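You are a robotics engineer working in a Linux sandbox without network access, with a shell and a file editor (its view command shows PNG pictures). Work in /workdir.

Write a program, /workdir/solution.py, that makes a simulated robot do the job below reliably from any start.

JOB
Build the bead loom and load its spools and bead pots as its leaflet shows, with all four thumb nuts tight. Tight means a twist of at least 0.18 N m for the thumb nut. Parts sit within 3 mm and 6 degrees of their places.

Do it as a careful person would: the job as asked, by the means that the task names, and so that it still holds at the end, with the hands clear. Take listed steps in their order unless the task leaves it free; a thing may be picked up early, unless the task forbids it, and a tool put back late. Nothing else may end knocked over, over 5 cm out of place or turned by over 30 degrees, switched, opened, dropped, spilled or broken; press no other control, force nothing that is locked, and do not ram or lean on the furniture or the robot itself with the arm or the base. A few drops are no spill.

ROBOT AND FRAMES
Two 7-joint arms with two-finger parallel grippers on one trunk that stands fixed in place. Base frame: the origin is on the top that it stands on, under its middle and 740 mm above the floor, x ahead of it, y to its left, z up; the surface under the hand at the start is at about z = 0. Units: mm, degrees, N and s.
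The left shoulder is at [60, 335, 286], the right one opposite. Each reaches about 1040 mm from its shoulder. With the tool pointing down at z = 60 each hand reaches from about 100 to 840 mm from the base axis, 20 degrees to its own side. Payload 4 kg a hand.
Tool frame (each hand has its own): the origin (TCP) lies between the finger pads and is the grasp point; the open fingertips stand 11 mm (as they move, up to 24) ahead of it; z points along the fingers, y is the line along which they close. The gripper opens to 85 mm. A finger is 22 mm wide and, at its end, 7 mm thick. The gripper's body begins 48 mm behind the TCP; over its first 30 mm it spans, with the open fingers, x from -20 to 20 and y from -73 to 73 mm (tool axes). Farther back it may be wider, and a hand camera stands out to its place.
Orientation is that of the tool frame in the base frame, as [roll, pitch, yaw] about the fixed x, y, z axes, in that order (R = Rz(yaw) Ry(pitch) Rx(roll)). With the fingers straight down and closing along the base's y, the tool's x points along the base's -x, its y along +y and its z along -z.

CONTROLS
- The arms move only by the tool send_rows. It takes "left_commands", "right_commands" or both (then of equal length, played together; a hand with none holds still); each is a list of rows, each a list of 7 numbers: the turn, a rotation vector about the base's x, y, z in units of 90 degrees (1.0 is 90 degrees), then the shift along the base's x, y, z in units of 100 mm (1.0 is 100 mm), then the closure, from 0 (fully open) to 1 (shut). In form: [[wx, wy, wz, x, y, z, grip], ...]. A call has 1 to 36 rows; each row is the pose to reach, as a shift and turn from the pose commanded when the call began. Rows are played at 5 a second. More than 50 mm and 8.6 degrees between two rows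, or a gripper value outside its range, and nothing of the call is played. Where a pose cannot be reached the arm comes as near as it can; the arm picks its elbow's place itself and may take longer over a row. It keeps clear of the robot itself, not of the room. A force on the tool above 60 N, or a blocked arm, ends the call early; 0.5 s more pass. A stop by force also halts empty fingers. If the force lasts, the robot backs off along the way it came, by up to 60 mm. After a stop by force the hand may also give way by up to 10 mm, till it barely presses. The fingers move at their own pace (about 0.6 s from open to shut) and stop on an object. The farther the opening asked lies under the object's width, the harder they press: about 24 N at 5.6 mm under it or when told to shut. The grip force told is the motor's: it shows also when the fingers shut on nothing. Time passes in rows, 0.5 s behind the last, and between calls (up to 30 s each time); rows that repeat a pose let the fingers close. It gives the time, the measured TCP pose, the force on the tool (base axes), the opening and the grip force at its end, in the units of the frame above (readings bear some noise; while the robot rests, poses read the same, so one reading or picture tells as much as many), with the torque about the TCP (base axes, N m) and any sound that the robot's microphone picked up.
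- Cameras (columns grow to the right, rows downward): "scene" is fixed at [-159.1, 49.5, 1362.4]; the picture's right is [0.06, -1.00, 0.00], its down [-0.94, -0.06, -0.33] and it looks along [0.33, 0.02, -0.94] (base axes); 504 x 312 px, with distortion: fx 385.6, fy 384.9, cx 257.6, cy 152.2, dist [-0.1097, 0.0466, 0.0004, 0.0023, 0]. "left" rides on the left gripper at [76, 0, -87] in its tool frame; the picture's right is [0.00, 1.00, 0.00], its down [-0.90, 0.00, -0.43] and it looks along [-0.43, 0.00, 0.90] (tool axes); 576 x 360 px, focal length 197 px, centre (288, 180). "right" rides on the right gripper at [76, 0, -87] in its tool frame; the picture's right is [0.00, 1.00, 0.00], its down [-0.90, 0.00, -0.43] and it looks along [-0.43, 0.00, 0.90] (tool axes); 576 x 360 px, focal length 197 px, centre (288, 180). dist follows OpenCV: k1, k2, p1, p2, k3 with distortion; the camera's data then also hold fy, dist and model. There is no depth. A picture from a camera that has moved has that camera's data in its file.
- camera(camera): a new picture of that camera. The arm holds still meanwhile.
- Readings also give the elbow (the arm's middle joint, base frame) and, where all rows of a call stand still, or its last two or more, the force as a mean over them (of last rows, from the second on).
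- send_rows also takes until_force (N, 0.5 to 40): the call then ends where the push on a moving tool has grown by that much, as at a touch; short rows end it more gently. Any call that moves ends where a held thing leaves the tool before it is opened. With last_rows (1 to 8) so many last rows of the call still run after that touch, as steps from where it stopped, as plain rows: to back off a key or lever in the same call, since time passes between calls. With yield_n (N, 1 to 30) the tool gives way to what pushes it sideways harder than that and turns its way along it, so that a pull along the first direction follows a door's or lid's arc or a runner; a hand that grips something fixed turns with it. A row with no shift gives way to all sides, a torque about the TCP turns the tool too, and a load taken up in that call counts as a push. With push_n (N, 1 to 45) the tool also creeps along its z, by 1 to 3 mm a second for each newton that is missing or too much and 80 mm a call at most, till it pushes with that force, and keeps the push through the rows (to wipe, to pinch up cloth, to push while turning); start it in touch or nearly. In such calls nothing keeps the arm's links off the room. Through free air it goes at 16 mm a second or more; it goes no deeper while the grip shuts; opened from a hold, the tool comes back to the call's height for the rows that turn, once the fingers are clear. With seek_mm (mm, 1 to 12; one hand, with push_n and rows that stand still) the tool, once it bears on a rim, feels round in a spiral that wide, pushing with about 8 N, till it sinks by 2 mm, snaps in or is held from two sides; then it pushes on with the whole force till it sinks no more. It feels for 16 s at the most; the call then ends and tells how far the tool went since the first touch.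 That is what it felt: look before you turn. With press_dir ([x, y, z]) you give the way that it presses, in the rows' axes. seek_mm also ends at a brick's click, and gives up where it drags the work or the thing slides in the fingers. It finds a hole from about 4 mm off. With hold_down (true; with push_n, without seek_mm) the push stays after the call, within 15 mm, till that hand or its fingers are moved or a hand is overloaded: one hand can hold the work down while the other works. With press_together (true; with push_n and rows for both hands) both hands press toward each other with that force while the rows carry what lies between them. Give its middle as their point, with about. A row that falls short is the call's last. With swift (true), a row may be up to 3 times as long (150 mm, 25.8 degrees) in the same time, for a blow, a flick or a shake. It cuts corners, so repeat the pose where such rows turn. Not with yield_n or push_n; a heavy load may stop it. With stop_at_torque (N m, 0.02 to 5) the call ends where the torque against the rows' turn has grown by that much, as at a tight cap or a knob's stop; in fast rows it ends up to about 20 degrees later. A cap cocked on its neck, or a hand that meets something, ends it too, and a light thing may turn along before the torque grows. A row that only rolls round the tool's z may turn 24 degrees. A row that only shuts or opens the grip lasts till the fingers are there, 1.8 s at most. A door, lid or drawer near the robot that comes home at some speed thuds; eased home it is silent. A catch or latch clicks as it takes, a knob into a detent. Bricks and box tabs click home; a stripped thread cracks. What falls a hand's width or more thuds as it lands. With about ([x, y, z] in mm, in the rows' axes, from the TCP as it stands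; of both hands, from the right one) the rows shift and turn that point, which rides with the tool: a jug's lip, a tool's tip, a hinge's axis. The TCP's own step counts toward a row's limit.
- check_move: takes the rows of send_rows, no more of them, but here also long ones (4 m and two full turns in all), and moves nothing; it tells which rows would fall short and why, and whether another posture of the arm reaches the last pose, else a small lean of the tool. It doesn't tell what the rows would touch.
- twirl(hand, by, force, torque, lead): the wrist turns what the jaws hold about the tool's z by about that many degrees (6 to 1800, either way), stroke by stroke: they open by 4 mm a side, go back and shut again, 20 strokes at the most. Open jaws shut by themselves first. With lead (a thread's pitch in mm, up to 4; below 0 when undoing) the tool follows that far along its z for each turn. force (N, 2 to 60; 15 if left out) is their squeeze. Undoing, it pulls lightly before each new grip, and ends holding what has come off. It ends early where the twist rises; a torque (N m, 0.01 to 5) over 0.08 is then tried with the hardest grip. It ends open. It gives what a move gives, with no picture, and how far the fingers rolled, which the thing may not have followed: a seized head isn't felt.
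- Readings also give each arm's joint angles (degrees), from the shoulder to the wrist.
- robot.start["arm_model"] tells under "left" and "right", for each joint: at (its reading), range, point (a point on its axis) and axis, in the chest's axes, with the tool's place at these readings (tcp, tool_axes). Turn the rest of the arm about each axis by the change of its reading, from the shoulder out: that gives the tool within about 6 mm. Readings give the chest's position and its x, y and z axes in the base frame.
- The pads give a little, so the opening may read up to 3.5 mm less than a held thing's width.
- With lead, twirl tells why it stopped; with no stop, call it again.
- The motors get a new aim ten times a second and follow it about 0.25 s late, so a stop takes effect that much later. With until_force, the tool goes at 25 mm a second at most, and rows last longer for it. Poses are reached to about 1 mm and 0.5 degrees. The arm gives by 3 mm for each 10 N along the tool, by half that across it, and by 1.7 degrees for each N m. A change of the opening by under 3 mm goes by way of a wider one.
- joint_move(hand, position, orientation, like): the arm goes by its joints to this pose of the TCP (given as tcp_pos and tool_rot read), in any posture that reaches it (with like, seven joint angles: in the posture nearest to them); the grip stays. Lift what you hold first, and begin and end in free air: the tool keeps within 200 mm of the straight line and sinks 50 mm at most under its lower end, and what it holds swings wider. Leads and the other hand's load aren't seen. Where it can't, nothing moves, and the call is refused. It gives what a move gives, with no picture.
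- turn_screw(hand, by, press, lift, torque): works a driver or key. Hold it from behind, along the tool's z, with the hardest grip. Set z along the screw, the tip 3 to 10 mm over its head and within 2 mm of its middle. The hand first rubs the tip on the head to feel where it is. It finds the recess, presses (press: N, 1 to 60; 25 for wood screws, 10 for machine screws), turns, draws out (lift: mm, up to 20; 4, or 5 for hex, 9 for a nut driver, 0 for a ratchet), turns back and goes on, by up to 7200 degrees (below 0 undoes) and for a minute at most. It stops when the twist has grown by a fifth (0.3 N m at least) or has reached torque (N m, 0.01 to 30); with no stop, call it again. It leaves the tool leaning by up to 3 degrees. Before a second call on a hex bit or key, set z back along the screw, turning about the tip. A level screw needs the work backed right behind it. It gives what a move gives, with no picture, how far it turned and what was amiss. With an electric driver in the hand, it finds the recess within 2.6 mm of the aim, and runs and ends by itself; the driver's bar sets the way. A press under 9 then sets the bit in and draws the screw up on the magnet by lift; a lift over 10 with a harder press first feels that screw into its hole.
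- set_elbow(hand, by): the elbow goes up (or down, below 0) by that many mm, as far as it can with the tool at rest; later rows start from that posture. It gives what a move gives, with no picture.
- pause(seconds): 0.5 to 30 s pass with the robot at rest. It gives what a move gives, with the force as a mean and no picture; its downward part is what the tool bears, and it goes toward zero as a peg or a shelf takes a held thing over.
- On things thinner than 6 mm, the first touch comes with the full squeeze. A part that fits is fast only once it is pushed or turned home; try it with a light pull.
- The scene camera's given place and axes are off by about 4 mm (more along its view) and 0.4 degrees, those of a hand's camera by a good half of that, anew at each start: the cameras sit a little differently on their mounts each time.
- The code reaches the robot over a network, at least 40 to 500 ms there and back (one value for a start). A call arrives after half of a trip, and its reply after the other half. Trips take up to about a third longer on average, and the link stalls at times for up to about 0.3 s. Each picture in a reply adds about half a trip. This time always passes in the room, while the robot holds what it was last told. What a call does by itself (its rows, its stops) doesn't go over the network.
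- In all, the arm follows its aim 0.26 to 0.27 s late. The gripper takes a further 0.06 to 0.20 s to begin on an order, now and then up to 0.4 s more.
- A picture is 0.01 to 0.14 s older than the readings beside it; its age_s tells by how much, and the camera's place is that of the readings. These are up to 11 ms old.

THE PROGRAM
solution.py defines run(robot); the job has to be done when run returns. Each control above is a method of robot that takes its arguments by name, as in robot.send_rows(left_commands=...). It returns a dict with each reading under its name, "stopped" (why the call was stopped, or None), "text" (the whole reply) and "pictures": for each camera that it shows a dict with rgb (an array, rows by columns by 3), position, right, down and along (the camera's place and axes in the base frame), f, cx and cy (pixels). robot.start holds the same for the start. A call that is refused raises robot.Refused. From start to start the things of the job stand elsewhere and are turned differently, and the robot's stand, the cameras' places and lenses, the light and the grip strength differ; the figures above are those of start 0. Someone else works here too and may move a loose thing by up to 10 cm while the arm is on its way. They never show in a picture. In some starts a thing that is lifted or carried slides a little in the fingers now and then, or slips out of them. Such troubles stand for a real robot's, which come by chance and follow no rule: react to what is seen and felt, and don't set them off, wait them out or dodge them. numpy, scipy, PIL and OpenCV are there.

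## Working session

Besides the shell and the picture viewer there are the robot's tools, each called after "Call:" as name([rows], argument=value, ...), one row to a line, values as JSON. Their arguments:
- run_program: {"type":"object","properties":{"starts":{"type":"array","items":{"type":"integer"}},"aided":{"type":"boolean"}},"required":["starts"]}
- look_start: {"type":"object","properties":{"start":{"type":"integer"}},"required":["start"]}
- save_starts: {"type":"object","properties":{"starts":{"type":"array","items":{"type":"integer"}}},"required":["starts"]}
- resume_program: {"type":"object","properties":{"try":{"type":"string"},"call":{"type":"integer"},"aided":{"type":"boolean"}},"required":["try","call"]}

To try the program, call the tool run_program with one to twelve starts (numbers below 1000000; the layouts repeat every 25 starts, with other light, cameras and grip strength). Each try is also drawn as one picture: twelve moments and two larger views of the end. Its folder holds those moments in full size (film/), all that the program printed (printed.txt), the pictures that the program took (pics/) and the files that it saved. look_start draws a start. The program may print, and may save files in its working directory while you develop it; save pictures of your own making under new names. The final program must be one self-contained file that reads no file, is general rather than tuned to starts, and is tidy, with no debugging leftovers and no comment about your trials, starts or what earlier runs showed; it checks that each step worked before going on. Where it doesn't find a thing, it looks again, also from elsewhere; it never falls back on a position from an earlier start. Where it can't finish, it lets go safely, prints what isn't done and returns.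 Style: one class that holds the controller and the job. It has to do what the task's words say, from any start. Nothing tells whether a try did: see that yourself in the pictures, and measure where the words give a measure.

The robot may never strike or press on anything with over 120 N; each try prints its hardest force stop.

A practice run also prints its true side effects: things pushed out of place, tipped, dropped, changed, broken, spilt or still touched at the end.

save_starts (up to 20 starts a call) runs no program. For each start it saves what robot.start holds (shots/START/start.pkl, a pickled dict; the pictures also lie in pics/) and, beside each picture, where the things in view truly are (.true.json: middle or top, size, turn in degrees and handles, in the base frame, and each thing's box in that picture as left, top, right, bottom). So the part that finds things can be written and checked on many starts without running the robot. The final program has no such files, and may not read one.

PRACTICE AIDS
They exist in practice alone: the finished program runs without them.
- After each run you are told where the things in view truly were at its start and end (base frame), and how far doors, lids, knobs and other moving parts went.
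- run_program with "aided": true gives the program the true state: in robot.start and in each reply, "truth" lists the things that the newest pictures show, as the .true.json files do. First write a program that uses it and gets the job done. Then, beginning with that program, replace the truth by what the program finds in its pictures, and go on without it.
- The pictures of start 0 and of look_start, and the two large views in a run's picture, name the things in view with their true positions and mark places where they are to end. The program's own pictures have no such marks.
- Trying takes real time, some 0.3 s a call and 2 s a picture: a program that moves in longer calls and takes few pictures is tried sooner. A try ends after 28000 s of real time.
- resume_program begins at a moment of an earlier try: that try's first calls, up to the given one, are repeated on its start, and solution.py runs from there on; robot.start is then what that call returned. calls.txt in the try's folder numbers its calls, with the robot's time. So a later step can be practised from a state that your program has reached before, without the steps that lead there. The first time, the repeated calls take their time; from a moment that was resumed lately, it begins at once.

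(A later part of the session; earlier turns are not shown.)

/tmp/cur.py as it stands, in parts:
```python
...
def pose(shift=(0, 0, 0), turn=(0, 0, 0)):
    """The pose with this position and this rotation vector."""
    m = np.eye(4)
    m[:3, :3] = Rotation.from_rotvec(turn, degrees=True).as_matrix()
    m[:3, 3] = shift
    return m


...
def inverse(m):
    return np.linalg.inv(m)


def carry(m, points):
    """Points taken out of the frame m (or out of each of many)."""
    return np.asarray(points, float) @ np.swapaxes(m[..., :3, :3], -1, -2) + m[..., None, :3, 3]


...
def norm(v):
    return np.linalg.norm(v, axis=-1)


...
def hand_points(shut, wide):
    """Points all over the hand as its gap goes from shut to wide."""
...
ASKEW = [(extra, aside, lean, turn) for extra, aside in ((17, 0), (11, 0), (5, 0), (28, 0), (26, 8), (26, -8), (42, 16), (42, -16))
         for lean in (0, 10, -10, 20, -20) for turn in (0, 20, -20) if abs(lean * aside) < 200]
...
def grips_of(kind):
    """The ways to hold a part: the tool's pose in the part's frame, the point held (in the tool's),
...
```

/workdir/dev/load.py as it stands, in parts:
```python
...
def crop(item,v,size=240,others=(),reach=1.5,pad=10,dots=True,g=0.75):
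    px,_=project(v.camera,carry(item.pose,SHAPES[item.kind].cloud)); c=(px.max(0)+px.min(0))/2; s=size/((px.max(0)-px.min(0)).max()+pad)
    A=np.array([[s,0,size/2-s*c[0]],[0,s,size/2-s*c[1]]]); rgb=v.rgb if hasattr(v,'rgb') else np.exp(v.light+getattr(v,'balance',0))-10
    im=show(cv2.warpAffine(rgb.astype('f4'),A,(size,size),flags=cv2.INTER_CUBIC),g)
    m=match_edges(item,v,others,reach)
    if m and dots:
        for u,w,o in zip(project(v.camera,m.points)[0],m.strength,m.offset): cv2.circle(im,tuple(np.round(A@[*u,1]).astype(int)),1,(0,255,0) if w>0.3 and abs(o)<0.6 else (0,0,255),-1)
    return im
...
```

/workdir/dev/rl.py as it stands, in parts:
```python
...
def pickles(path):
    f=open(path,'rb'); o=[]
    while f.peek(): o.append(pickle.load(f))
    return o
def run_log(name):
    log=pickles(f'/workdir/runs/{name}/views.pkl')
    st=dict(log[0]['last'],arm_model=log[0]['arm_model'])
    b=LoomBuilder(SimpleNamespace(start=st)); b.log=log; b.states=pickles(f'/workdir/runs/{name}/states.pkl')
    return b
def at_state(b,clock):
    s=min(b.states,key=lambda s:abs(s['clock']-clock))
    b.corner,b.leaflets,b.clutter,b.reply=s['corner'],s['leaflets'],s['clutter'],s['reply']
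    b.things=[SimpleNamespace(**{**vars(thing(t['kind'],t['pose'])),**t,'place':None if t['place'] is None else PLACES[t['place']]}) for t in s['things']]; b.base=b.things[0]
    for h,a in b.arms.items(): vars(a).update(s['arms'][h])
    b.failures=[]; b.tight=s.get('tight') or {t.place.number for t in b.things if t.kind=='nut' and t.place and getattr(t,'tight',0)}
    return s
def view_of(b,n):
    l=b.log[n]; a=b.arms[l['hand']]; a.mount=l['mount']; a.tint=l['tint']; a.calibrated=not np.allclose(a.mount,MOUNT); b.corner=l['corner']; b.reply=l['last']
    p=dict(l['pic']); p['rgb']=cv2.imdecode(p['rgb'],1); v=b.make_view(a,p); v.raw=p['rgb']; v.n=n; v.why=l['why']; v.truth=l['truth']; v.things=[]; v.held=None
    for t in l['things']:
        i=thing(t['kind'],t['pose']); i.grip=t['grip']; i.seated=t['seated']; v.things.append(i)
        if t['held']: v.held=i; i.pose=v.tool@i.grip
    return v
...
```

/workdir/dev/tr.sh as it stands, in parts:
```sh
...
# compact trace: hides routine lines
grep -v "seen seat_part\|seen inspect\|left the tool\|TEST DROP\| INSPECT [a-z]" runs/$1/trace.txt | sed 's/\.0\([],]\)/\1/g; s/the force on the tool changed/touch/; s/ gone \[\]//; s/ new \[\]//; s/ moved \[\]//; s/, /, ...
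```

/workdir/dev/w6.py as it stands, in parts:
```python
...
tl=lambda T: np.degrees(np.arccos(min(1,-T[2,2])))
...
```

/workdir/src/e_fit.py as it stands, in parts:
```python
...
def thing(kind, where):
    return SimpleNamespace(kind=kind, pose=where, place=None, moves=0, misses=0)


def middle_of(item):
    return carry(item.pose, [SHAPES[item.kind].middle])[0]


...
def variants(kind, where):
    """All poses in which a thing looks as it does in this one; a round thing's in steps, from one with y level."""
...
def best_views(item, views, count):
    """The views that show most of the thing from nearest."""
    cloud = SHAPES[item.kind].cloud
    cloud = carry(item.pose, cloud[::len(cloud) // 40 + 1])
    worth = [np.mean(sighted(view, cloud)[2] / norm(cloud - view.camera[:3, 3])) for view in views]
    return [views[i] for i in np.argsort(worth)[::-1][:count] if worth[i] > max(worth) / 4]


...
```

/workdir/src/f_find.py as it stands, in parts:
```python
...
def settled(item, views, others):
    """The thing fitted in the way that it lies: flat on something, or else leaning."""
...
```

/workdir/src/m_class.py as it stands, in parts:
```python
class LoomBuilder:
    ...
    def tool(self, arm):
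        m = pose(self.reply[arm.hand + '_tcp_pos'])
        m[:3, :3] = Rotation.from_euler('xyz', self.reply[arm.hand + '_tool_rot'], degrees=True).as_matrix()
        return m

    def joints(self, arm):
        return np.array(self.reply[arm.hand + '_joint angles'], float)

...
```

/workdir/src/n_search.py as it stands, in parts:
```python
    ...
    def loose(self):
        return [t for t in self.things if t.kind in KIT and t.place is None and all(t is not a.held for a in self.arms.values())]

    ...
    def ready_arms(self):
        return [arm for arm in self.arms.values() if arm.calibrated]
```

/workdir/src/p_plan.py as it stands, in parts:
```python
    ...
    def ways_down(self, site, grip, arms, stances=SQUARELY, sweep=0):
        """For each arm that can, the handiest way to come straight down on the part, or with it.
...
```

```bash
cd /workdir; grep -v "spin\|twirl\|seen \|  tight" runs/029_start207/trace.txt | awk '$1>2200' | cut -c1-230; echo; grep -v "spin\|twirl\|seen \|  tight" runs/029_start217/trace.txt | awk '$1>1200' | cut -c1-230
```

```text
2366 PLAN nut[120.0, 237.0, 8.0]t0 right c7=g1+3+3 t30/30 gap43 seat[-78.0, -54.0] 4s w3368
2871   base True [-0.4, 1.2] -0.86
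2871   INSPECT FAILED nut views 103-105
2871   NOT TIGHT 2744.0
2920   INSPECT nut views 107-109
2920 PLAN teal pot[432.0, 415.0, 15.0]t0 left c3=g1+1+2 t15/15 gap45 seat[40.0, -26.0] 6s w4081
2983 PLAN white pot[168.0, 162.0, 15.0]t0 left c3=g1+1+1 t15/15 gap45 seat[0.0, -26.0] 4s w4150
3038 PLAN red pot[387.0, 25.0, 15.0]t0 left c4=g1+1+2 t15/15 gap45 seat[-40.0, -26.0] 2s w4202
3093   INSPECT red pot views 122-124
3093 PLAN pin[188.0, 222.0, 7.0]t97 right c32=g2+12+10 t37/60 gap33 STAGE 5s w4261
3141   slide set_down the force on the tool changed  miss [1.4, 0.3, 20.0] F [-0.3, 0.2, -0.3] gap 15.5
3166   SEARCH [229.0, 118.0] 30 views 127-131 gone ['pin[231.0, 119.0, 55.0]t0'] new ['pin[223.0, 121.0, 7.0]t97 0.60'] moved []
3166 PLAN pin[223.0, 121.0, 7.0]t97 right c22=g2+7+5 t52/45 gap33 STAGE 5s w4340
3204   REFUSED it found no way there; nothing moved [230.0, 100.0, 161.0] [51.0, 23.0, 0.0, 137.0, -121.0, 31.0, -25.0]
3207   REFUSED it found no way there; nothing moved [230.0, 100.0, 161.0] [51.0, 23.0, 0.0, 137.0, -121.0, 31.0, -25.0]
3207   TRAVEL FAILED right [36.0, 24.0, -5.0, 92.0, -51.0, 80.0, 115.0] [51.0, 23.0, 0.0, 137.0, -121.0, 31.0, -25.0]  way True
3207   REFUSED it found no way there; nothing moved [310.0, 139.0, 161.0] [45.0, 29.0, 0.0, 122.0, -101.0, 31.0, -42.0]
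3209   REFUSED it found no way there; nothing moved [310.0, 139.0, 161.0] [45.0, 29.0, 0.0, 122.0, -101.0, 31.0, -42.0]
3209   TRAVEL FAILED right [35.0, 19.0, -7.0, 69.0, -50.0, 97.0, 93.0] [45.0, 29.0, 0.0, 122.0, -101.0, 31.0, -42.0]  way True
3226   slide set_down the force on the tool changed  miss [0.8, 0.1, 0.5] F [0.1, 1.1, 0.8] gap 15.4
3246   SEARCH [409.0, 118.0] 30 views 134-137 gone [] new [] moved []
3246 PLAN pin[411.0, 119.0, 31.0]t0 left c1=g0+1+1 t0/0 gap23 seat[-28.0, 50.0] 0s w4405
3302 PLAN pin NONE 9s w4452
3302   PUSH pin[18.0, -11.0, 40.0]t48 None
3332   SEARCH [42.0, -18.0] 17 views 142-147 gone [] new [] moved []
3332 PLAN pin NONE 9s w4477
3332   PUSH pin[18.0, -11.0, 40.0]t48 None
3359   SEARCH [42.0, -18.0] 17 views 148-153 gone [] new [] moved []
3365 LEFT ['a pin is not in its place', 'a blue spool is not in its place', 'a yellow spool is not in its place']

1529 PLAN nut[128.0, 280.0, 8.0]t0 right c7=g1+3+3 t30/30 gap43 seat[-78.0, 26.0] 0s w2147
1916 PLAN nut[134.0, 337.0, 12.0]t57 left c44=g2+15+6 t49/48 gap68 STAGE 7s w2693
1980   SEARCH [153.0, 343.0] 32 views 87-94 gone ['nut[134.0, 337.0, 12.0]t57'] new ['nut[109.0, 348.0, 11.0]t28 0.46'] moved []
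1980   PICK FAILED (0.0, None, [-0.1, 0.6, 0.3])
1980 PLAN nut NONE 8s w2758
1980   PUSH nut[109.0, 348.0, 11.0]t28 None
2005   SEARCH [133.0, 359.0] 19 views 95-97 gone [] new [] moved []
2005 PLAN nut NONE 8s w2782
2005   PUSH nut[108.0, 348.0, 11.0]t28 None
2020   SEARCH [133.0, 359.0] 19 views 98-100 gone [] new [] moved []
2027 LEFT ['a nut is not in its place', 'a red pot is not in its place', 'a white pot is not in its place', 'a teal pot is not in its place', 'a pin is not in its place', 'a pin is not in its place', 'a blue spool is not in its pl
```

```bash
cd /workdir; for s in 200 201 202 203 204 209 213 214; do echo "== $s"; grep "FAILED\|DROPPED\|SLID\|SEARCH\|NOT TIGHT\|REFUSED\|CANNOT\|NONE" runs/029_start$s/trace.txt | sed 's/\.0//g' | cut -c1-200; done; grep -h "  tight" runs/029_*/trace.txt | awk '{printf "%s ", $3}'
```

```text
== 200
63   TRAVEL FAILED left [3, -25, 0, 60, 4, 60, 148] [106, -2, 0, 132, -0, 50, 74]  way False
63   TRAVEL FAILED left [3, -25, 0, 60, 4, 60, 148] [106, -2, 0, 132, -0, 50, -106]  way False
524   SEARCH [355, 354] 38 views 58-61 gone ['comb[357, 365, 10]t0'] new ['comb[302, 330, 9]t0 0.71'] moved []
524   PICK FAILED (0, None, [0.4, -0.2, 0.3])
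== 201
396   DROPPED cheek at [213, 472, 194] had gap 15.9 in pick_up
516   SEARCH [214, 449] 51 views 40-55 gone [] new ['cheek[180, 436, 8]t90 0.49'] moved []
516   PICK FAILED (15.9, None, [-0.5, 1.1, 0.1])
674   SEARCH [241, -53] 29 views 62-68 gone [] new [] moved []
759   SEARCH [421, -11] 29 views 71-77 gone [] new [] moved []
759 PLAN cheek NONE 4s w922
862   SEARCH [172, 445] 32 views 78-86 gone ['cheek[180, 436, 8]t90'] new ['cheek[164, 417, 8]t90 0.72'] moved []
877   REFUSED it found no way there; nothing moved [164, 416, 152] [70, 51, 0, 75, -60, 35, 90]
882   REFUSED it found no way there; nothing moved [164, 416, 152] [70, 51, 0, 75, -60, 35, 90]
882   TRAVEL FAILED right [32, -5, -2, 95, -0, 55, 31] [70, 51, 0, 75, -60, 35, 90]  way True
882   PICK FAILED None
882   REFUSED it found no way there; nothing moved [163, 419, 152] [74, 54, 0, 58, -26, 48, -125]
888   REFUSED it found no way there; nothing moved [163, 419, 152] [74, 54, 0, 58, -26, 48, -125]
888   TRAVEL FAILED right [46, -20, 0, 120, 0, 80, -47] [74, 54, 0, 58, -26, 48, -125]  way True
888   PICK FAILED None
894   REFUSED it found no way there; nothing moved [164, 416, 152] [70, 51, 0, 75, -60, 35, 90]
897   REFUSED it found no way there; nothing moved [164, 416, 152] [70, 51, 0, 75, -60, 35, 90]
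897   TRAVEL FAILED right [45, -12, 12, 88, -4, 70, 33] [70, 51, 0, 75, -60, 35, 90]  way True
897   PICK FAILED None
922   DROPPED cheek at [202, 403, 187] had gap 21.9 in pick_up
1005   SEARCH [200, 405] 59 views 88-100 gone ['nut[133, 370, 8]t0'] new ['nut[131, 358, 8]t0 0.71', 'cheek[159, 406, 8]t90 0.76', 'nut[181, 262, 13]t90 0.40'] moved []
1005   PICK FAILED (21.9, None, [0.6, 0.4, 0.8])
1082   SEARCH [120, 170] 30 views 103-107 gone [] new [] moved []
2547   REFUSED it found no way there; nothing moved [294, 262, 178] [74, 37, 0, 120, 160, 38, 9]
2547   REFUSED it found no way there; nothing moved [294, 262, 248] [74, 27, 0, 118, 152, 27, 18]
2547   TRAVEL FAILED right [76, 40, -29, 91, 63, 56, -132] [74, 37, 0, 120, 160, 38, 9]  way True
2553   REFUSED it found no way there; nothing moved [294, 262, 178] [74, 37, 0, 120, 160, 38, 9]
2553   REFUSED it found no way there; nothing moved [294, 262, 338] [74, 18, 0, 111, 121, 14, 51]
2553   TRAVEL FAILED right [41, -5, -3, 95, -1, 55, -61] [74, 37, 0, 120, 160, 38, 9]  way True
2553   REFUSED it found no way there; nothing moved [284, 275, 178] [77, 54, -30, 86, 91, 79, 48]
2556   REFUSED it found no way there; nothing moved [284, 275, 178] [77, 54, -30, 86, 91, 79, 48]
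2556   TRAVEL FAILED right [37, -11, 6, 87, -8, 71, -46] [77, 54, -30, 86, 91, 79, 48]  way True
2559   REFUSED it found no way there; nothing moved [284, 275, 178] [77, 54, -30, 86, 91, 79, 48]
2561   REFUSED it found no way there; nothing moved [284, 275, 178] [77, 54, -30, 86, 91, 79, 48]
2561   TRAVEL FAILED right [33, -10, 11, 86, -7, 70, -31] [77, 54, -30, 86, 91, 79, 48]  way True
2588   SEARCH [459, -71] 29 views 154-156 gone [] new [] moved ['nut[460, -71, 14]t57>nut[459, -71, 12]t57']
3309   SEARCH [440, 12] 43 views 192-196 gone ['blue spool[469, 24, 18]t0'] new ['blue spool[450, -20, 18]t0 0.64'] moved []
3309   PICK FAILED None
== 202
1066   INSPECT FAILED nut views 70-72
1066   NOT TIGHT 2750
2060   INSPECT FAILED nut views 84-86
2060   NOT TIGHT 2771
2728   SEARCH [124, 588] 28 views 106-108 gone [] new [] moved ['teal pot[121, 586, 17]t0>teal pot[121, 585, 15]t0']
== 203
77   TRAVEL FAILED left [0, -25, -0, 60, 0, 60, -138] [110, -8, 0, 137, 0, 51, 70]  way False
412   SEARCH [378, -41] 28 views 36-39 gone [] new [] moved []
721   SEARCH [459, -121] 29 views 65-67 gone [] new [] moved []
2709   SEARCH [358, -104] 60 views 125-128 gone ['blue spool[359, -101, 18]t0'] new ['blue spool[431, -144, 18]t0 0.71'] moved []
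2709   PICK FAILED None
== 204
459   SEARCH [352, 230] 29 views 52-57 gone [] new [] moved []
553   SEARCH [341, -91] 32 views 64-66 gone [] new [] moved ['comb[340, -91, 11]t0>comb[341, -90, 9]t0']
== 209
165   TRAVEL FAILED left [-34, 12, 1, 122, -1, 46, -47] [-37, 11, 0, 124, 0, 45, -53] stopped (left hand): the held thing left the tool; the commanded pose is now the way True
165   DROPPED cheek at [318, 504, 169] had gap 16.4 in seat_part
189   SEARCH [377, 368] 135 views 20-27 gone [] new ['cheek[355, 475, 44]t0 0.71'] moved []
544   SEARCH [390, 198] 42 views 59-65 gone ['comb[386, 199, 10]t0'] new ['comb[300, 158, 9]t0 0.75'] moved []
544   PICK FAILED (0, None, [0.2, -0.4, -0.5])
== 213
2213   INSPECT FAILED nut views 83-85
2213   NOT TIGHT 2807
2553   SEARCH [409, 435] 28 views 109-125 gone ['pin[407, 434, 36]t0'] new ['pin[405, 432, 39]t0 0.41'] moved []
2612   SEARCH [321, 145] 29 views 128-132 gone [] new [] moved ['pin[319, 148, 34]t0>pin[319, 148, 31]t0']
2637   TRAVEL FAILED left [-10, 15, -1, 114, 0, 51, 98] [-17, 16, 0, 113, -0, 51, 92] stopped (left hand): the held thing left the tool; the commanded pose is now the way True
2637   DROPPED pin at [408, 382, 186] had gap 5.8 in seat_part
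2698   SEARCH [357, 256] 124 views 134-146 gone [] new ['pin[433, 271, 20]t114 0.43'] moved ['blue spool[471, 267, 18]t0>blue spool[472, 267, 18]t0']
2805   SEARCH [321, 145] 29 views 153-155 gone [] new [] moved []
2878   SEARCH [403, 145] 29 views 158-162 gone [] new [] moved ['pin[400, 149, 33]t0>pin[401, 148, 31]t0']
== 214
188   SEARCH [359, -153] 29 views 24-26 gone [] new [] moved []
529   SEARCH [352, 358] 37 views 62-65 gone [] new [] moved []
529   PICK FAILED None
1678   SEARCH [222, -173] 28 views 90-92 gone [] new [] moved ['nut[220, -171, 15]t90>nut[220, -170, 13]t90']
1698   REFUSED it found no way there; nothing moved [386, 167, 155] [35, 44, 0, 89, -57, 57, 120]
2283   SEARCH [270, -97] 60 views 128-133 gone ['blue spool[271, -96, 18]t0'] new ['blue spool[331, -134, 18]t0 0.66'] moved []
2283   PICK FAILED None
2222.0 2250.0 2273.0 2292.0 2228.0 2263.0 2250.0 2292.0 3361.0 2292.0 3056.0 2334.0 2263.0 2282.0 2282.0 2293.0 2277.0 2202.0 2212.0 2192.0 2292.0 3741.0 2305.0 2746.0 2395.0 2493.0 2273.0 2272.0 2302.0 2263.0 2297.0 2829.0 2250.0 2222.0 2203.0 2241.0 2263.0 2293.0 2262.0 
```

```bash
cd /workdir; head -4 runs/029_start207/trace.txt | cut -c1-200; cat > /tmp/q.py <<'E'
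exec(open('/workdir/dev/w6.py').read())
b=run_log('029_start207'); s=at_state(b,0)
for t in b.things:
    if t.kind=='pin': print(middle_of(t),t.score,t.seen)
n0=[n for n,l in enumerate(b.log) if l['why']!='look_over'][0]
V=[view_of(b,n) for n in range(n0)]; at_state(b,0)
print(n0,b.corner)
tp=thing('pin',pose((-11,388,0))); 
for v in V: v.camera=v.tool@v.arm.mount
r=settled(tp,V,b.things); print(middle_of(r),r.score,r.support,r.colour,r.seen,[(v.n,round(norm(v.camera[:3,3]-middle_of(tp)))) for v in best_views(tp,V,6)])
fp=[t for t in b.things if t.kind=='pin' and middle_of(t)[0]<50][0]
cv2.imwrite('v/a.png',np.vstack([np.hstack([crop(t,v,200,b.things,pad=30) for v in (best_views(t,V,6)*6)[:6]]) for t in (r,fp)]))
E
python3 /tmp/q.py; grep -h " kit \|PLAN pin" runs/028_start82/trace.txt runs/022_start7/trace.txt | cut -c1-150
```

```text
197 kit True [460. 660.] 25 {} ['left', 'right'] cpu 69 wall 377
197 PLAN cheek[140.0, 50.0, 26.0]t0 right c3=g2+0+1 t0/0 gap33 seat[102.0, 26.0] 14s w399
276   seen seat_part 28 0.75=0.81x0.85 n116 [0.4, 0.6] 0.2
276 PLAN cheek[-14.0, 573.0, 26.0]t0 left c4=g2+1+1 t0/0 gap33 seat[-102.0, 26.0] 8s w481
[188.   222.06   6.9 ] 0.551968822485306 501
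[ 18.09 -10.85  39.88] 0.5155865990562015 38
25 [460. 660.]
[-11.34 388.02  31.  ] 0.4941231738124375 0.6565356992005341 0.5664397896153249 604 [(9, 287), (6, 289), (15, 332), (12, 375), (8, 424), (11, 536)]
149 kit True [460. 660.] 25 {} ['left', 'right'] cpu 63 wall 364
1936 PLAN pin[-11.0, 388.0, 31.0]t0 left c5=g0+3+3 t30/30 gap23 seat[-28.0, 50.0] 1s w2143
1994 PLAN pin[-15.0, 441.0, 7.0]t97 left c25=g2+4+11 t37/60 gap33 STAGE 4s w2195
2083 PLAN pin[230.0, 120.0, 31.0]t0 left c0=g0+0+0 t0/0 gap23 seat[-28.0, 50.0] 0s w2268
2133 PLAN pin[188.0, 221.0, 7.0]t97 right c32=g7+8+10 t37/60 gap33 STAGE 3s w2313
2210 PLAN pin[223.0, 124.0, 7.0]t97 right c27=g2+11+5 t52/45 gap58 STAGE 1s w2376
2282 PLAN pin[331.0, 158.0, 31.0]t0 left c1=g0+1+1 t0/0 gap23 seat[28.0, 50.0] 0s w2428
130 kit True [460. 660.] 25 {} ['left', 'right'] cpu 53 wall 312
1623 PLAN pin[-11.0, 388.0, 31.0]t0 left c6=g0+3+3 t30/30 gap23 seat[-28.0, 50.0] 1s w2056
1766 PLAN pin[213.0, 227.0, 11.0]t79 right c26=g4+2+1 t11/7 gap33 STAGE 3s w2187
1823 PLAN pin[232.0, 119.0, 6.0]t98 right c32=g3+1+0 t7/8 gap33 STAGE 2s w2235
1871 PLAN pin[230.0, 120.0, 7.0]t98 right c39=g3+0+0 t7/8 gap33 STAGE 2s w2274
1910 PLAN pin[231.0, 119.0, 6.0]t99 right c48=g3+1+0 t6/8 gap33 STAGE 2s w2307
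1960 PLAN pin[230.0, 119.0, 6.0]t98 right c56=g3+1+0 t7/8 gap33 STAGE 2s w2342
2008 PLAN pin[230.0, 119.0, 6.0]t99 right c63=g3+0+0 t6/8 gap33 STAGE 2s w2379
2049 PLAN pin[230.0, 118.0, 6.0]t99 right c71=g3+0+0 t6/8 gap33 STAGE 2s w2411
2089 PLAN pin[230.0, 120.0, 6.0]t98 right c80=g3+1+0 t8/7 gap33 STAGE 2s w2439
2137 PLAN pin[228.0, 119.0, 7.0]t98 right c87=g3+0+0 t7/8 gap33 STAGE 2s w2470
2177 PLAN pin[231.0, 120.0, 6.0]t98 right c102=g3+7+0 t12/8 gap58 STAGE 2s w2499
2218 PLAN pin[233.0, 113.0, 6.0]t98 right c24=g3+1+0 t7/8 gap33 STAGE 1s w2530
2269 PLAN pin[231.0, 120.0, 6.0]t96 right c32=g3+1+0 t6/7 gap33 STAGE 2s w2561
2317 PLAN pin[229.0, 119.0, 6.0]t98 right c40=g3+1+0 t7/8 gap33 STAGE 2s w2592
```

View /workdir/v/a.png

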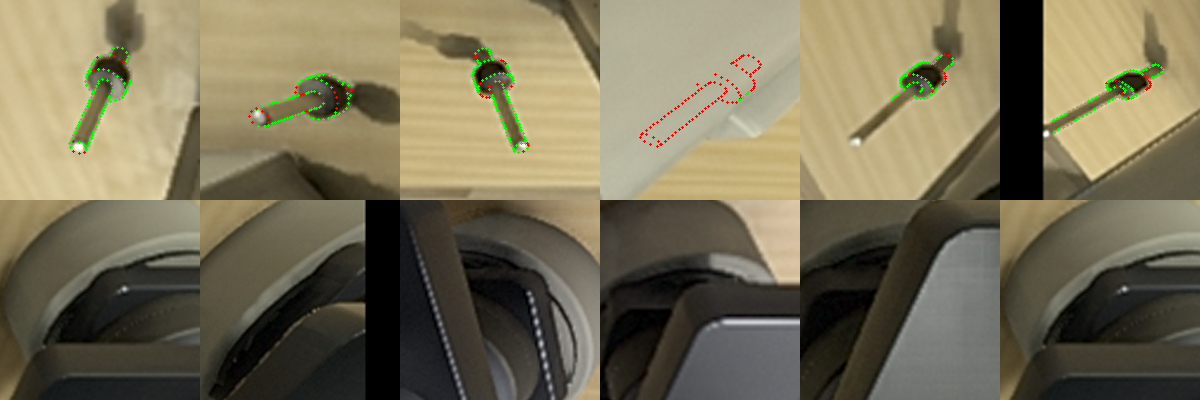

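```bash
cd /workdir; cat > /tmp/q.py <<'E'
exec(open('/workdir/dev/w6.py').read())
low=set()
for f in sorted(glob.glob('/workdir/runs/02[789]_*/states.pkl')):
    for s in pickles(f):
        for t in s['things']:
            if t.get('seen',999)<150: low.add((f.split('/')[-2][1:],t['kind'],int(t['seen']),round(float(t['score']),2)))
print(sorted(low,key=lambda x:x[2]))
for name,clock in (('029_start217',1916),('028_start92',1000),('027_start67',1775),('024_start17',965)):
  b=run_log(name); at_state(b,clock)
  nut=min([t for t in b.loose() if t.kind=='nut'],key=lambda t:norm(middle_of(t)[:2]-(134,337)))
  print(middle_of(nut),nut.pose[:3,2],b.arms['left'].chest+b.arms['left'].point[0])
  site=b.site(nut,variants('nut',nut.pose),own=True); o=[]
  for g in sorted(grips_of('nut'),key=lambda g:g.cost):
    w=b.ways_down(site,g,b.ready_arms(),ASKEW)
    for h,x in w.items():
        P=carry(x.tool,hand_points(g.width,x.gap)); d=norm(P[:,:2]-(60,335))
        o.append((g.cost+x.cost,f"{h} g{g.cost}+{x.cost:.1f} t{tl(x.tool):.0f} gap{x.gap:.0f} d{d.min():.1f} {x.joints.round(0)} held {carry(inverse(x.tool),[middle_of(nut)])[0].round(0)}"))
  for c,s in sorted(o)[:5]: print('  ',s)
E
python3 /tmp/q.py
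```

```text
[('29_start207', 'pin', 38, 0.52)]
[134.47 336.8   11.86] [-0.83 -0.09  0.54] [ 60.  330.1 157.5]
   left g2+14.8 t49 gap68 d61.1 [   3.   30.   30.  130.   -7.   72. -155.] held [ -7. -16.  24.]
   left g2+19.0 t49 gap68 d58.3 [   3.   30.   30.  131.   -7.   72. -155.] held [-10. -16.  22.]
   left g1+20.5 t49 gap68 d57.9 [   3.   30.   30.  131.   -7.   72. -155.] held [-10. -16.  22.]
   left g7+14.8 t49 gap68 d60.5 [   3.   30.   30.  130.   -7.   73. -155.] held [ -9. -16.  25.]
   right g1+21.2 t38 gap68 d54.3 [ 70.  42.   0.  85. -49.  38. -65.] held [ 1. 14. 23.]
[134.12 337.2   11.86] [-0.84 -0.06  0.54] [ 59.9 330.  157.7]
   right g2+17.0 t19 gap52 d52.5 [ 74.  61.   0.  35. -19.  86. -73.] held [-2.  8. 24.]
   right g2+19.7 t38 gap68 d55.6 [ 70.  42.   0.  86. -50.  36. -66.] held [-1. 15. 24.]
   left g7+15.4 t51 gap52 d57.6 [  -5.   32.   30.  130.  -10.   74. -148.] held [-9. -8. 25.]
   right g1+21.5 t38 gap68 d53.0 [ 70.  42.   0.  86. -50.  36. -66.] held [ 1. 14. 23.]
   right g2+21.4 t38 gap68 d53.2 [ 70.  42.   0.  86. -50.  36. -66.] held [ 1. 14. 23.]
[135.89 336.87  11.86] [-0.84 -0.07  0.54] [ 59.9 330.  157.3]
   left g2+15.8 t51 gap52 d56.7 [  -5.   32.   30.  130.  -10.   74. -148.] held [-10.  -8.  22.]
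   right g1+19.0 t19 gap52 d51.4 [ 75.  61.   0.  34. -19.  87. -73.] held [ 0.  8. 23.]
   left g6+14.7 t51 gap52 d57.0 [  -5.   32.   30.  130.  -10.   74. -148.] held [-12.  -8.  24.]
   left g7+14.5 t51 gap52 d59.0 [  -5.   32.   30.  129.  -10.   74. -148.] held [-9. -8. 25.]
   right g1+20.6 t38 gap68 d55.0 [ 70.  42.   0.  85. -50.  37. -65.] held [ 1. 14. 23.]
[134.44 337.22  11.86] [-0.84 -0.06  0.54] [ 60.  330.1 157.4]
   right g2+16.8 t19 gap52 d52.8 [ 74.  61.   0.  35. -19.  86. -73.] held [-2.  8. 24.]
   right g2+19.6 t38 gap68 d55.8 [ 70.  42.   0.  86. -50.  36. -66.] held [-1. 15. 24.]
   left g7+15.8 t51 gap52 d58.0 [  -4.   32.   30.  130.  -10.   74. -148.] held [-9. -8. 25.]
   left g2+22.6 t51 gap52 d55.8 [  -4.   32.   30.  130.  -10.   74. -148.] held [-10.  -8.  22.]
   right g1+24.4 t38 gap68 d53.2 [ 70.  42.   0.  86. -50.  36. -66.] held [ 1. 14. 23.]
```

```bash
cd /workdir; wc -l src/*.py; cat dev/final_tail.py; cat dev/build.sh; cat dev/ed.py
```

```text
   154 src/a_geom.py
   129 src/b_parts.py
   146 src/c_arm.py
    98 src/d_view.py
   164 src/e_fit.py
   262 src/f_find.py
   119 src/g_grip.py
   330 src/m_class.py
   161 src/n_search.py
   209 src/p_plan.py
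   384 src/r_job.py
  2156 total


def run(robot):
    builder = LoomBuilder(robot)
    try:
        builder.build()
    except Exception as error:
        print(f'The job was broken off: {error!r}')
    builder.finish()
    left = builder.undone()
    print('Not done: ' + '; '.join(left) + '.' if left else 'The loom is built and loaded, with its four thumb nuts tight.')
#!/bin/bash
# usage: build.sh tail.py
cat /workdir/src/[a-y]_*.py "$1" > /workdir/solution.py
python3 -m py_compile /workdir/solution.py && wc -l /workdir/solution.py
def sub(path, old, new):
    path='/workdir/src/'+path if '/' not in path else path
    s=open(path).read(); assert s.count(old)==1, (path, s.count(old), old); open(path,'w').write(s.replace(old,new))
def between(path, a, b, new):
    path='/workdir/src/'+path if '/' not in path else path
    s=open(path).read(); assert s.count(a)==1, (path, s.count(a), a); i=s.index(a); j=s.index(b,i) if b else len(s); open(path,'w').write(s[:i]+new+s[j:])
```

```bash
cd /workdir; cat src/r_job.py
```

```text
    # ------------------------------------------------------------ handling parts

    def come_over(self, way):
        """Takes the hand over the way's tool pose. Returns whether it can go down from there."""
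        arm = way.arm
        if arm.held is None and way.gap < self.gap(arm) - 1:
            self.set_gap(arm, way.gap)
        if self.go(arm, way.joints, way.top) and self.can_slide(arm, way.tool):
            return True
        self.failures.append((arm, way.tool))
        return False

    def back_out(self, way, item):
        """Leaves a part that couldn't be taken, and looks at its surroundings anew."""
        self.failures.append((way.arm, way.tool))
        self.rise(way.arm)
        self.search(self.cells_round(middle_of(item), 110))

    def pick_up(self, item, grip, way):
        """Takes hold of a loose part and lifts it. Returns whether the hand has it."""
        arm = way.arm
        if not self.come_over(way):
            return False
        self.set_gap(arm, way.gap)
        if not self.creep(arm, raised(way.tool, max(70 - way.floor, 45))):
            self.back_out(way, item)
            return False
        seen = judged(item, [self.snap(arm)], self.things)
        held_point = carry(inverse(item.pose) @ way.tool, [grip.held])
        strayed = norm(carry(seen.pose, held_point) - carry(item.pose, held_point))[0]
        if (seen.score < GLIMPSED or strayed > 2) and item.misses < 1:
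            item.misses += 1
            self.rise(arm)
            self.search(self.cells_round(middle_of(item), 130 if seen.score < GLIMPSED else 50))
            return False
        item.misses = 0
        if not self.creep(arm, raised(way.tool, 4)):
            self.back_out(way, item)
            return False
        self.settle(arm, raised(way.tool, 4), 0.9)
        self.creep(arm, way.tool)
        self.set_gap(arm, 0)
        if not -4 < self.gap(arm) - grip.width < 2:
            self.set_gap(arm, way.gap)
            self.back_out(way, item)
            return False
        miss = carry(inverse(self.tool(arm)) @ way.tool, [grip.held])[0] - grip.held
        item.grip, item.width = pose(miss * (1, 0, 1)) @ inverse(grip.tool), self.gap(arm)
        arm.held, item.last_held = item, arm.aim[:3, 3]
        shift = self.way_out(item)
        if shift.any():
            self.creep(arm, pose(shift + 2 * Z) @ arm.aim, force=6)
        if not self.creep(arm, raised(arm.aim, 110 if shift.any() else 20), force=15) and self.gap(arm) > 2:
            arm.held = None
            self.set_gap(arm, way.gap)
            self.back_out(way, item)
            return False
        self.rise(arm)
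        return self.still_holds(arm)

    def still_holds(self, arm):
        """Whether the hand still has its part. One that has slipped out is looked for along the hand's way."""
        item, point = arm.held, self.tool(arm)[:3, 3]
        if item and self.gap(arm) > 2:
            item.last_held = point
        elif item:
            arm.held = None
            self.forget(item)
            self.rise(arm)
            self.find_again(item.kind, np.linspace(item.last_held, point, 8))
        return arm.held is not None

    def sight_held(self, arm, view):
        """Corrects the held part's place in the hand, if the view plainly shows that it has slid along or across the fingers."""
        item = arm.held

        def seen(shift):
            return judged(thing(item.kind, view.tool @ pose(shift) @ item.grip), [view], [], HELD, reaches=(2, 1.5))

        score = seen(np.zeros(3)).score
        if score < LIKELY:
            shifts = [k * Z for k in range(6, 25, 2)] + [k * side * X for k in range(4, 17, 2) for side in (1, -1)]
            shift, best = max(((shift, seen(shift)) for shift in shifts), key=lambda found: found[1].score * (found[1].seen > 35))
            if best.score > max(score + 0.2, 0.48):
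                item.grip = pose(shift) @ item.grip
        item.pose = view.tool @ item.grip

    def insert(self, arm, place, seat):
        """Lowers the held part into its seat on the base, by sight and by touch. Returns whether it went in.
        A part that has slid in the fingers stops higher, so it counts as in only once it is well past the mouth."""
        item = arm.held

        def tool_at(height):
            return raised(self.base.pose @ seat @ inverse(item.grip), height)

        def height():
            return self.tool(arm)[2, 3] - tool_at(0)[2, 3]

        for _ in range(2):
            self.creep(arm, tool_at(place.depth + 22))
            if not self.still_holds(arm):
                return False
            view = self.snap(arm)
            self.sight_held(arm, view)
            self.sight_base([view], search=False)
            if self.creep(arm, tool_at(place.depth + 18)):
                self.settle(arm, tool_at(place.depth + 18))
                if self.creep(arm, tool_at(place.depth + 2.5), force=4):
                    self.settle(arm, tool_at(place.depth + 2.5))
                    self.creep(arm, tool_at(-3), force=6)
            home = min(place.depth - 3, 20, height() - place.depth + 6 if height() > place.depth - 3 else np.inf)
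            if place.depth - 3 < height() < place.depth - 1:
                self.creep(arm, raised(arm.aim, -2 - height()), force=10)
            if height() > place.depth - 3 and self.gap(arm) > 2:
                self.reply = self.robot.send_rows(**self.rows_to(arm, arm.aim, 5), push_n=8, seek_mm=4, press_dir=[0, 0, -1])
                arm.aim = self.tool(arm)
            if 2.5 < height() < place.depth - 3 and self.gap(arm) > 2:
                self.creep(arm, raised(arm.aim, -2 - height()), force=10)
            if height() < home and self.gap(arm) > 2 and norm((self.tool(arm) - tool_at(0))[:2, 3]) < 5.5:
                return True
            self.slide(arm, raised(arm.aim, place.depth + 22 - height()), step=10)
        return False

    def let_go(self, way):
        """Opens the hand and draws it up, first out from under the part if it is there. Returns a view of what it has left."""
        arm = way.arm
        arm.held.pose, arm.held = self.tool(arm) @ arm.held.grip, None
        self.set_gap(arm, way.gap)
        if abs(arm.aim[2, 1]) > 0.3:
            self.creep(arm, arm.aim @ pose(-25 * Z))
        self.creep(arm, raised(arm.aim, 45), force=10)
        view = self.snap(arm)
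        self.rise(arm)
        return view

    def seat_part(self, arm, grip, place):
        """Puts the held part in its place. The hand still holds it if that couldn't be done."""
        item = arm.held
        for _ in range(4):
            way = self.ways_down(self.site(item, self.seat_target(place).poses), grip, [arm]).get(arm.hand)
            if way is None:
                return
            seat, before = inverse(self.base.pose) @ way.tool @ inverse(grip.tool), self.base.pose
            arrived = self.come_over(way)
            if not self.still_holds(arm) or abs(self.gap(arm) - item.width) > 3:
                return
            if arrived:
                item.pose = self.tool(arm) @ item.grip
                if self.sight_base([self.snap(arm)]) and norm(carry(self.base.pose - before, seat[None, :3, 3]))[0] < 8:
                    break
        else:
            return
        if not self.still_holds(arm) or not self.insert(arm, place, self.on_pin(place, seat)):
            self.failures.append((arm, way.tool))
            self.rise(arm)
            return
        view = self.let_go(way)
        self.sight_base([view], search=False)
        item.pose = self.base.pose @ seat
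        seen = judged(item, [view], self.things)
        if seen.score > GLIMPSED and self.sits_in(seen, place):
            item.pose, item.place = seen.pose, place
        else:
            self.search(self.cells_round(middle_of(item), 70))

    def on_pin(self, place, seat):
        """A spool's seat, moved to where its pin was seen to stand."""
        for pin in self.things:
            if pin.kind == 'pin' and pin.place and norm((pin.place.seat - place.seat)[:2, 3]) < 1:
                return pose(0.7 * (inverse(self.base.pose) @ pin.pose - place.seat)[:3, 3] * (1, 1, 0)) @ seat
        return seat

    def sits_in(self, item, place):
        """Whether a part is in this place; a nut may still have to be run down. No part can lie under its seat."""
        if item.kind != place.kind:
            return False
        poses = variants(place.kind, self.base.pose @ place.seat)
        miss = (carry(item.pose, [SHAPES[item.kind].middle]) - carry(poses[0], [SHAPES[item.kind].middle]))[0]
        miss[2] -= np.clip(miss[2], -3, THREAD * (item.kind == 'nut' and place.number not in self.tight))
        if SHAPES[item.kind].round:
            turn = np.degrees(np.arccos(np.clip(poses[:, :3, 2] @ item.pose[:3, 2], -1, 1)))
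        else:
            turn = norm(turn_between(poses, item.pose))
        return norm(miss) < 2.5 and turn.min() < 5.5

    def set_down(self, arm, grip, target=None):
        """Sets the held part down on the table: at the target, or else at any free place."""
        item = arm.held
        item.moves += 1
        for target in [target] * bool(target) + sorted(self.table_targets(item), key=lambda t: t.cost):
            way = self.ways_down(self.site(item, target.poses), grip, [arm]).get(arm.hand)
            arrived = way and self.come_over(way)
            if not self.still_holds(arm):
                return
            if arrived:
                self.creep(arm, raised(way.tool, 4), force=3)
                if not self.reply['stopped']:
                    self.creep(arm, raised(way.tool, -1), force=3)
                if self.still_holds(arm):
                    self.let_go(way)
                    self.search(self.cells_round(middle_of(item), 50))
                return

    def carry_out(self, plan):
        arm = plan.take.arm
        if self.pick_up(plan.item, plan.grip, plan.take):
            if plan.target.place:
                self.seat_part(arm, plan.grip, plan.target.place)
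            if self.still_holds(arm):
                self.set_down(arm, plan.grip, None if plan.target.place else plan.target)

    def push_out(self, item):
        """Pushes a part that can't be gripped out of its tight spot, and looks at it anew. Returns whether there was a way to."""
        way = self.plan_push(item)
        if way and self.come_over(way):
            arm = way.arm
            self.failures.append((arm, way.tool))
            if self.creep(arm, way.tool, force=3):
                self.creep(arm, pose(way.shift) @ way.tool, force=3)
                self.creep(arm, pose(-4 * way.shift / norm(way.shift)) @ arm.aim)
            self.creep(arm, raised(arm.aim, 110), force=10)
            self.rise(arm)
        self.search(self.cells_round(np.linspace(middle_of(item), middle_of(item) + (way.shift if way else 0), 4), 90))
        return way is not None

    # ------------------------------------------------------------ the thumb nuts

    def come_round(self, nut):
        """Sets the open fingers round a nut on its stud, the wrist wound back. Returns the way, with how far the wrist can roll."""
        grip = SimpleNamespace(tool=pose((0, 0, 33.6 - THREAD)) @ DOWN, held=np.zeros(3), width=25.7)
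        for _ in range(5):
            site, before = self.site(nut, self.seat_target(nut.place).poses), self.base.pose
            for sweep in (285, 200, STROKE + 30):
                ways = self.ways_down(site, grip, self.ready_arms(), [(13, 0, 0, 0)], sweep)
                if ways:
                    break
            else:
                break
            way = min(ways.values(), key=lambda w: w.cost)
            arm, way.sweep = way.arm, sweep
            if not self.come_over(way):
                continue
            self.set_gap(arm, way.gap)
            if self.sight_base([self.snap(arm)]) and norm(carry(self.base.pose - before, nut.place.seat[None, :3, 3]))[0] < 8:
                way.tool = self.base.pose @ inverse(before) @ way.tool
                if self.creep(arm, way.tool):
                    self.settle(arm, way.tool)
                    return way
                self.failures.append((arm, way.tool))
                self.rise(arm)
        return None

    def spin_wrist(self, arm, angle):
        """Rolls the hand clockwise by its last joint alone, so that the arm and the fingers' middle stay still."""
        return self.swing(arm, self.joints(arm) + angle * arm.clockwise * np.eye(7)[6], arm.aim @ spin(angle))

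    def run_down(self, way, stud):
        """Spins a nut most of the way down its stud, held so lightly that the fingers slip if it binds.
        Returns whether all went well."""
        arm = way.arm
        while self.turned[stud] < RUN_DOWN:
            self.set_gap(arm, LIGHT_GRIP)
            if self.gap(arm) < LIGHT_GRIP + 0.7:
                return False
            angle = min(way.sweep, RUN_DOWN - self.turned[stud])
            self.turned[stud] += angle
            if not self.spin_wrist(arm, angle):
                return False
            if abs(self.reply[arm.hand + '_wrist_torque'][2]) > TWIST / 2:
                self.turned[stud] = RUN_DOWN
            self.set_gap(arm, way.gap)
            if not self.spin_wrist(arm, -angle):
                return False
        return True

    def draw_tight(self, way, stud):
        """Turns a nut on in short strokes until the twist stays at what counts as tight. Returns whether it does."""
        arm, stops = way.arm, 0
        for _ in range(12):
            self.reply = self.robot.twirl(hand=arm.hand, by=STROKE, force=15, torque=TWIST)
            arm.aim, rolled, stopped = self.tool(arm), self.reply['fingers rolled'], self.reply['stopped'] or ''
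            self.turned[stud] += rolled
            stops = stops + 1 if 'twist' in stopped else 0
            if stops > (1 if rolled < 30 else 3):
                return True
            arm.closure = float(1 - way.gap / 85)
            if (stopped and not stops) or not self.slide(arm, way.tool):
                break
            self.settle(arm, way.tool, 1.2)
        return False

    def tighten(self, nut):
        way, stud = self.come_round(nut), nut.place.number
        if way:
            if self.run_down(way, stud) and self.draw_tight(way, stud):
                self.tight.add(stud)
            self.set_gap(way.arm, way.gap)
            self.creep(way.arm, raised(way.arm.aim, 20), force=10)
            self.rise(way.arm)
            nut.pose = self.base.pose @ raised(nut.place.seat, max(THREAD - self.turned[stud] / 340, 0))
        if way and not self.turned[stud]:
            nut.place = None
            self.search(self.cells_round(middle_of(nut), 70))
        elif stud not in self.tight:
            self.inspect([nut.place])

    # ------------------------------------------------------------ the job

    def open_places(self, step):
        """The step's places that are still empty. A part that is found sitting in one counts as put there."""
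        for place in step:
            for item in self.loose():
                if self.empty([place]) and self.sits_in(item, place):
                    item.place = place
        return self.empty(step)

    def slack_nuts(self):
        return [t for t in self.things if t.kind == 'nut' and t.place and t.place.number not in self.tight]

    def inspect(self, places):
        """Looks at the parts in these places from several sides, and more closely at any that seems out of place.
        Returns whether all are in place."""
        items = [t for t in self.things if any(t.place is place for place in places)]
        tops = np.array([cloud_of(t)[np.argmax(cloud_of(t)[:, 2])] for t in items])
        views = self.look_over(tops, 3, self.ready_arms(), most=5)
        self.sight_base(views, search=False)
        for item in items:
            seen = judged(item, views, self.things, LEVEL)
            if seen.seen > 30 and not (seen.score > GLIMPSED and self.sits_in(seen, item.place)):
                if item.kind == 'nut':
                    self.tight.discard(item.place.number)
                item.place = None
                self.search(self.cells_round(middle_of(item), 70))
        return not self.open_places(places) and not self.slack_nuts()

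    def free_up(self, places):
        """For when no part can be taken to the places: looks for lost ones, or else pushes one free. Returns whether it did."""
        kinds = {place.kind for place in places}
        return (any(self.find_again(kind, middle_of(self.base)) for kind in kinds)
                or any(self.push_out(item) for item in self.loose() if item.kind in kinds))

    def do_step(self, step):
        """Fills the places of one of the leaflet's steps. Returns whether all are filled, and the nuts on them tight."""
        setbacks = 0
        for _ in range(12 + 5 * len(step)):
            places = self.open_places(step)
            if any(arm.held for arm in self.arms.values()) or setbacks == 2 or self.reply['clock'] > TIME_LIMIT:
                break
            if self.slack_nuts():
                self.tighten(self.slack_nuts()[0])
            elif not places:
                if self.inspect(step):
                    return True
            elif plan := (len(places) == len(step) and self.plan_ahead()) or self.plan(places):
                self.carry_out(plan)
            elif not self.free_up(places):
                setbacks += 1
        return False

    def build(self):
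        """Does the job as far as it can be done. The rollers and the pots, which nothing holds in, are checked once more at the end."""
        if self.find_room() and self.find_kit():
            self.views = []
            self.checked = all(self.do_step(step) for step in STEPS + [STEPS[1], STEPS[4]])

    def undone(self):
        """What is left of the job, in words."""
        if self.base is None:
            return ["the loom's base wasn't found, so nothing is built"]
        left = ([f'a {place.kind} is not in its place' for place in self.open_places(PLACES)]
                + ['a thumb nut is not tight' for _ in self.slack_nuts()])
        return left if left or self.checked else ['the parts could not all be checked']

    def finish(self):
        """Lets go of anything still held, close above whatever is under it, and stands the arms up."""
        for arm in self.arms.values():
            if arm.held:
                self.creep(arm, raised(arm.aim, 1 - lowest(self.tool(arm), corners(self.carried_boxes(arm)))), force=3)
                self.set_gap(arm, arm.held.width + 12)
                arm.held = None
            if self.corner is not None:
                self.rise(arm)
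                self.park(arm)
```

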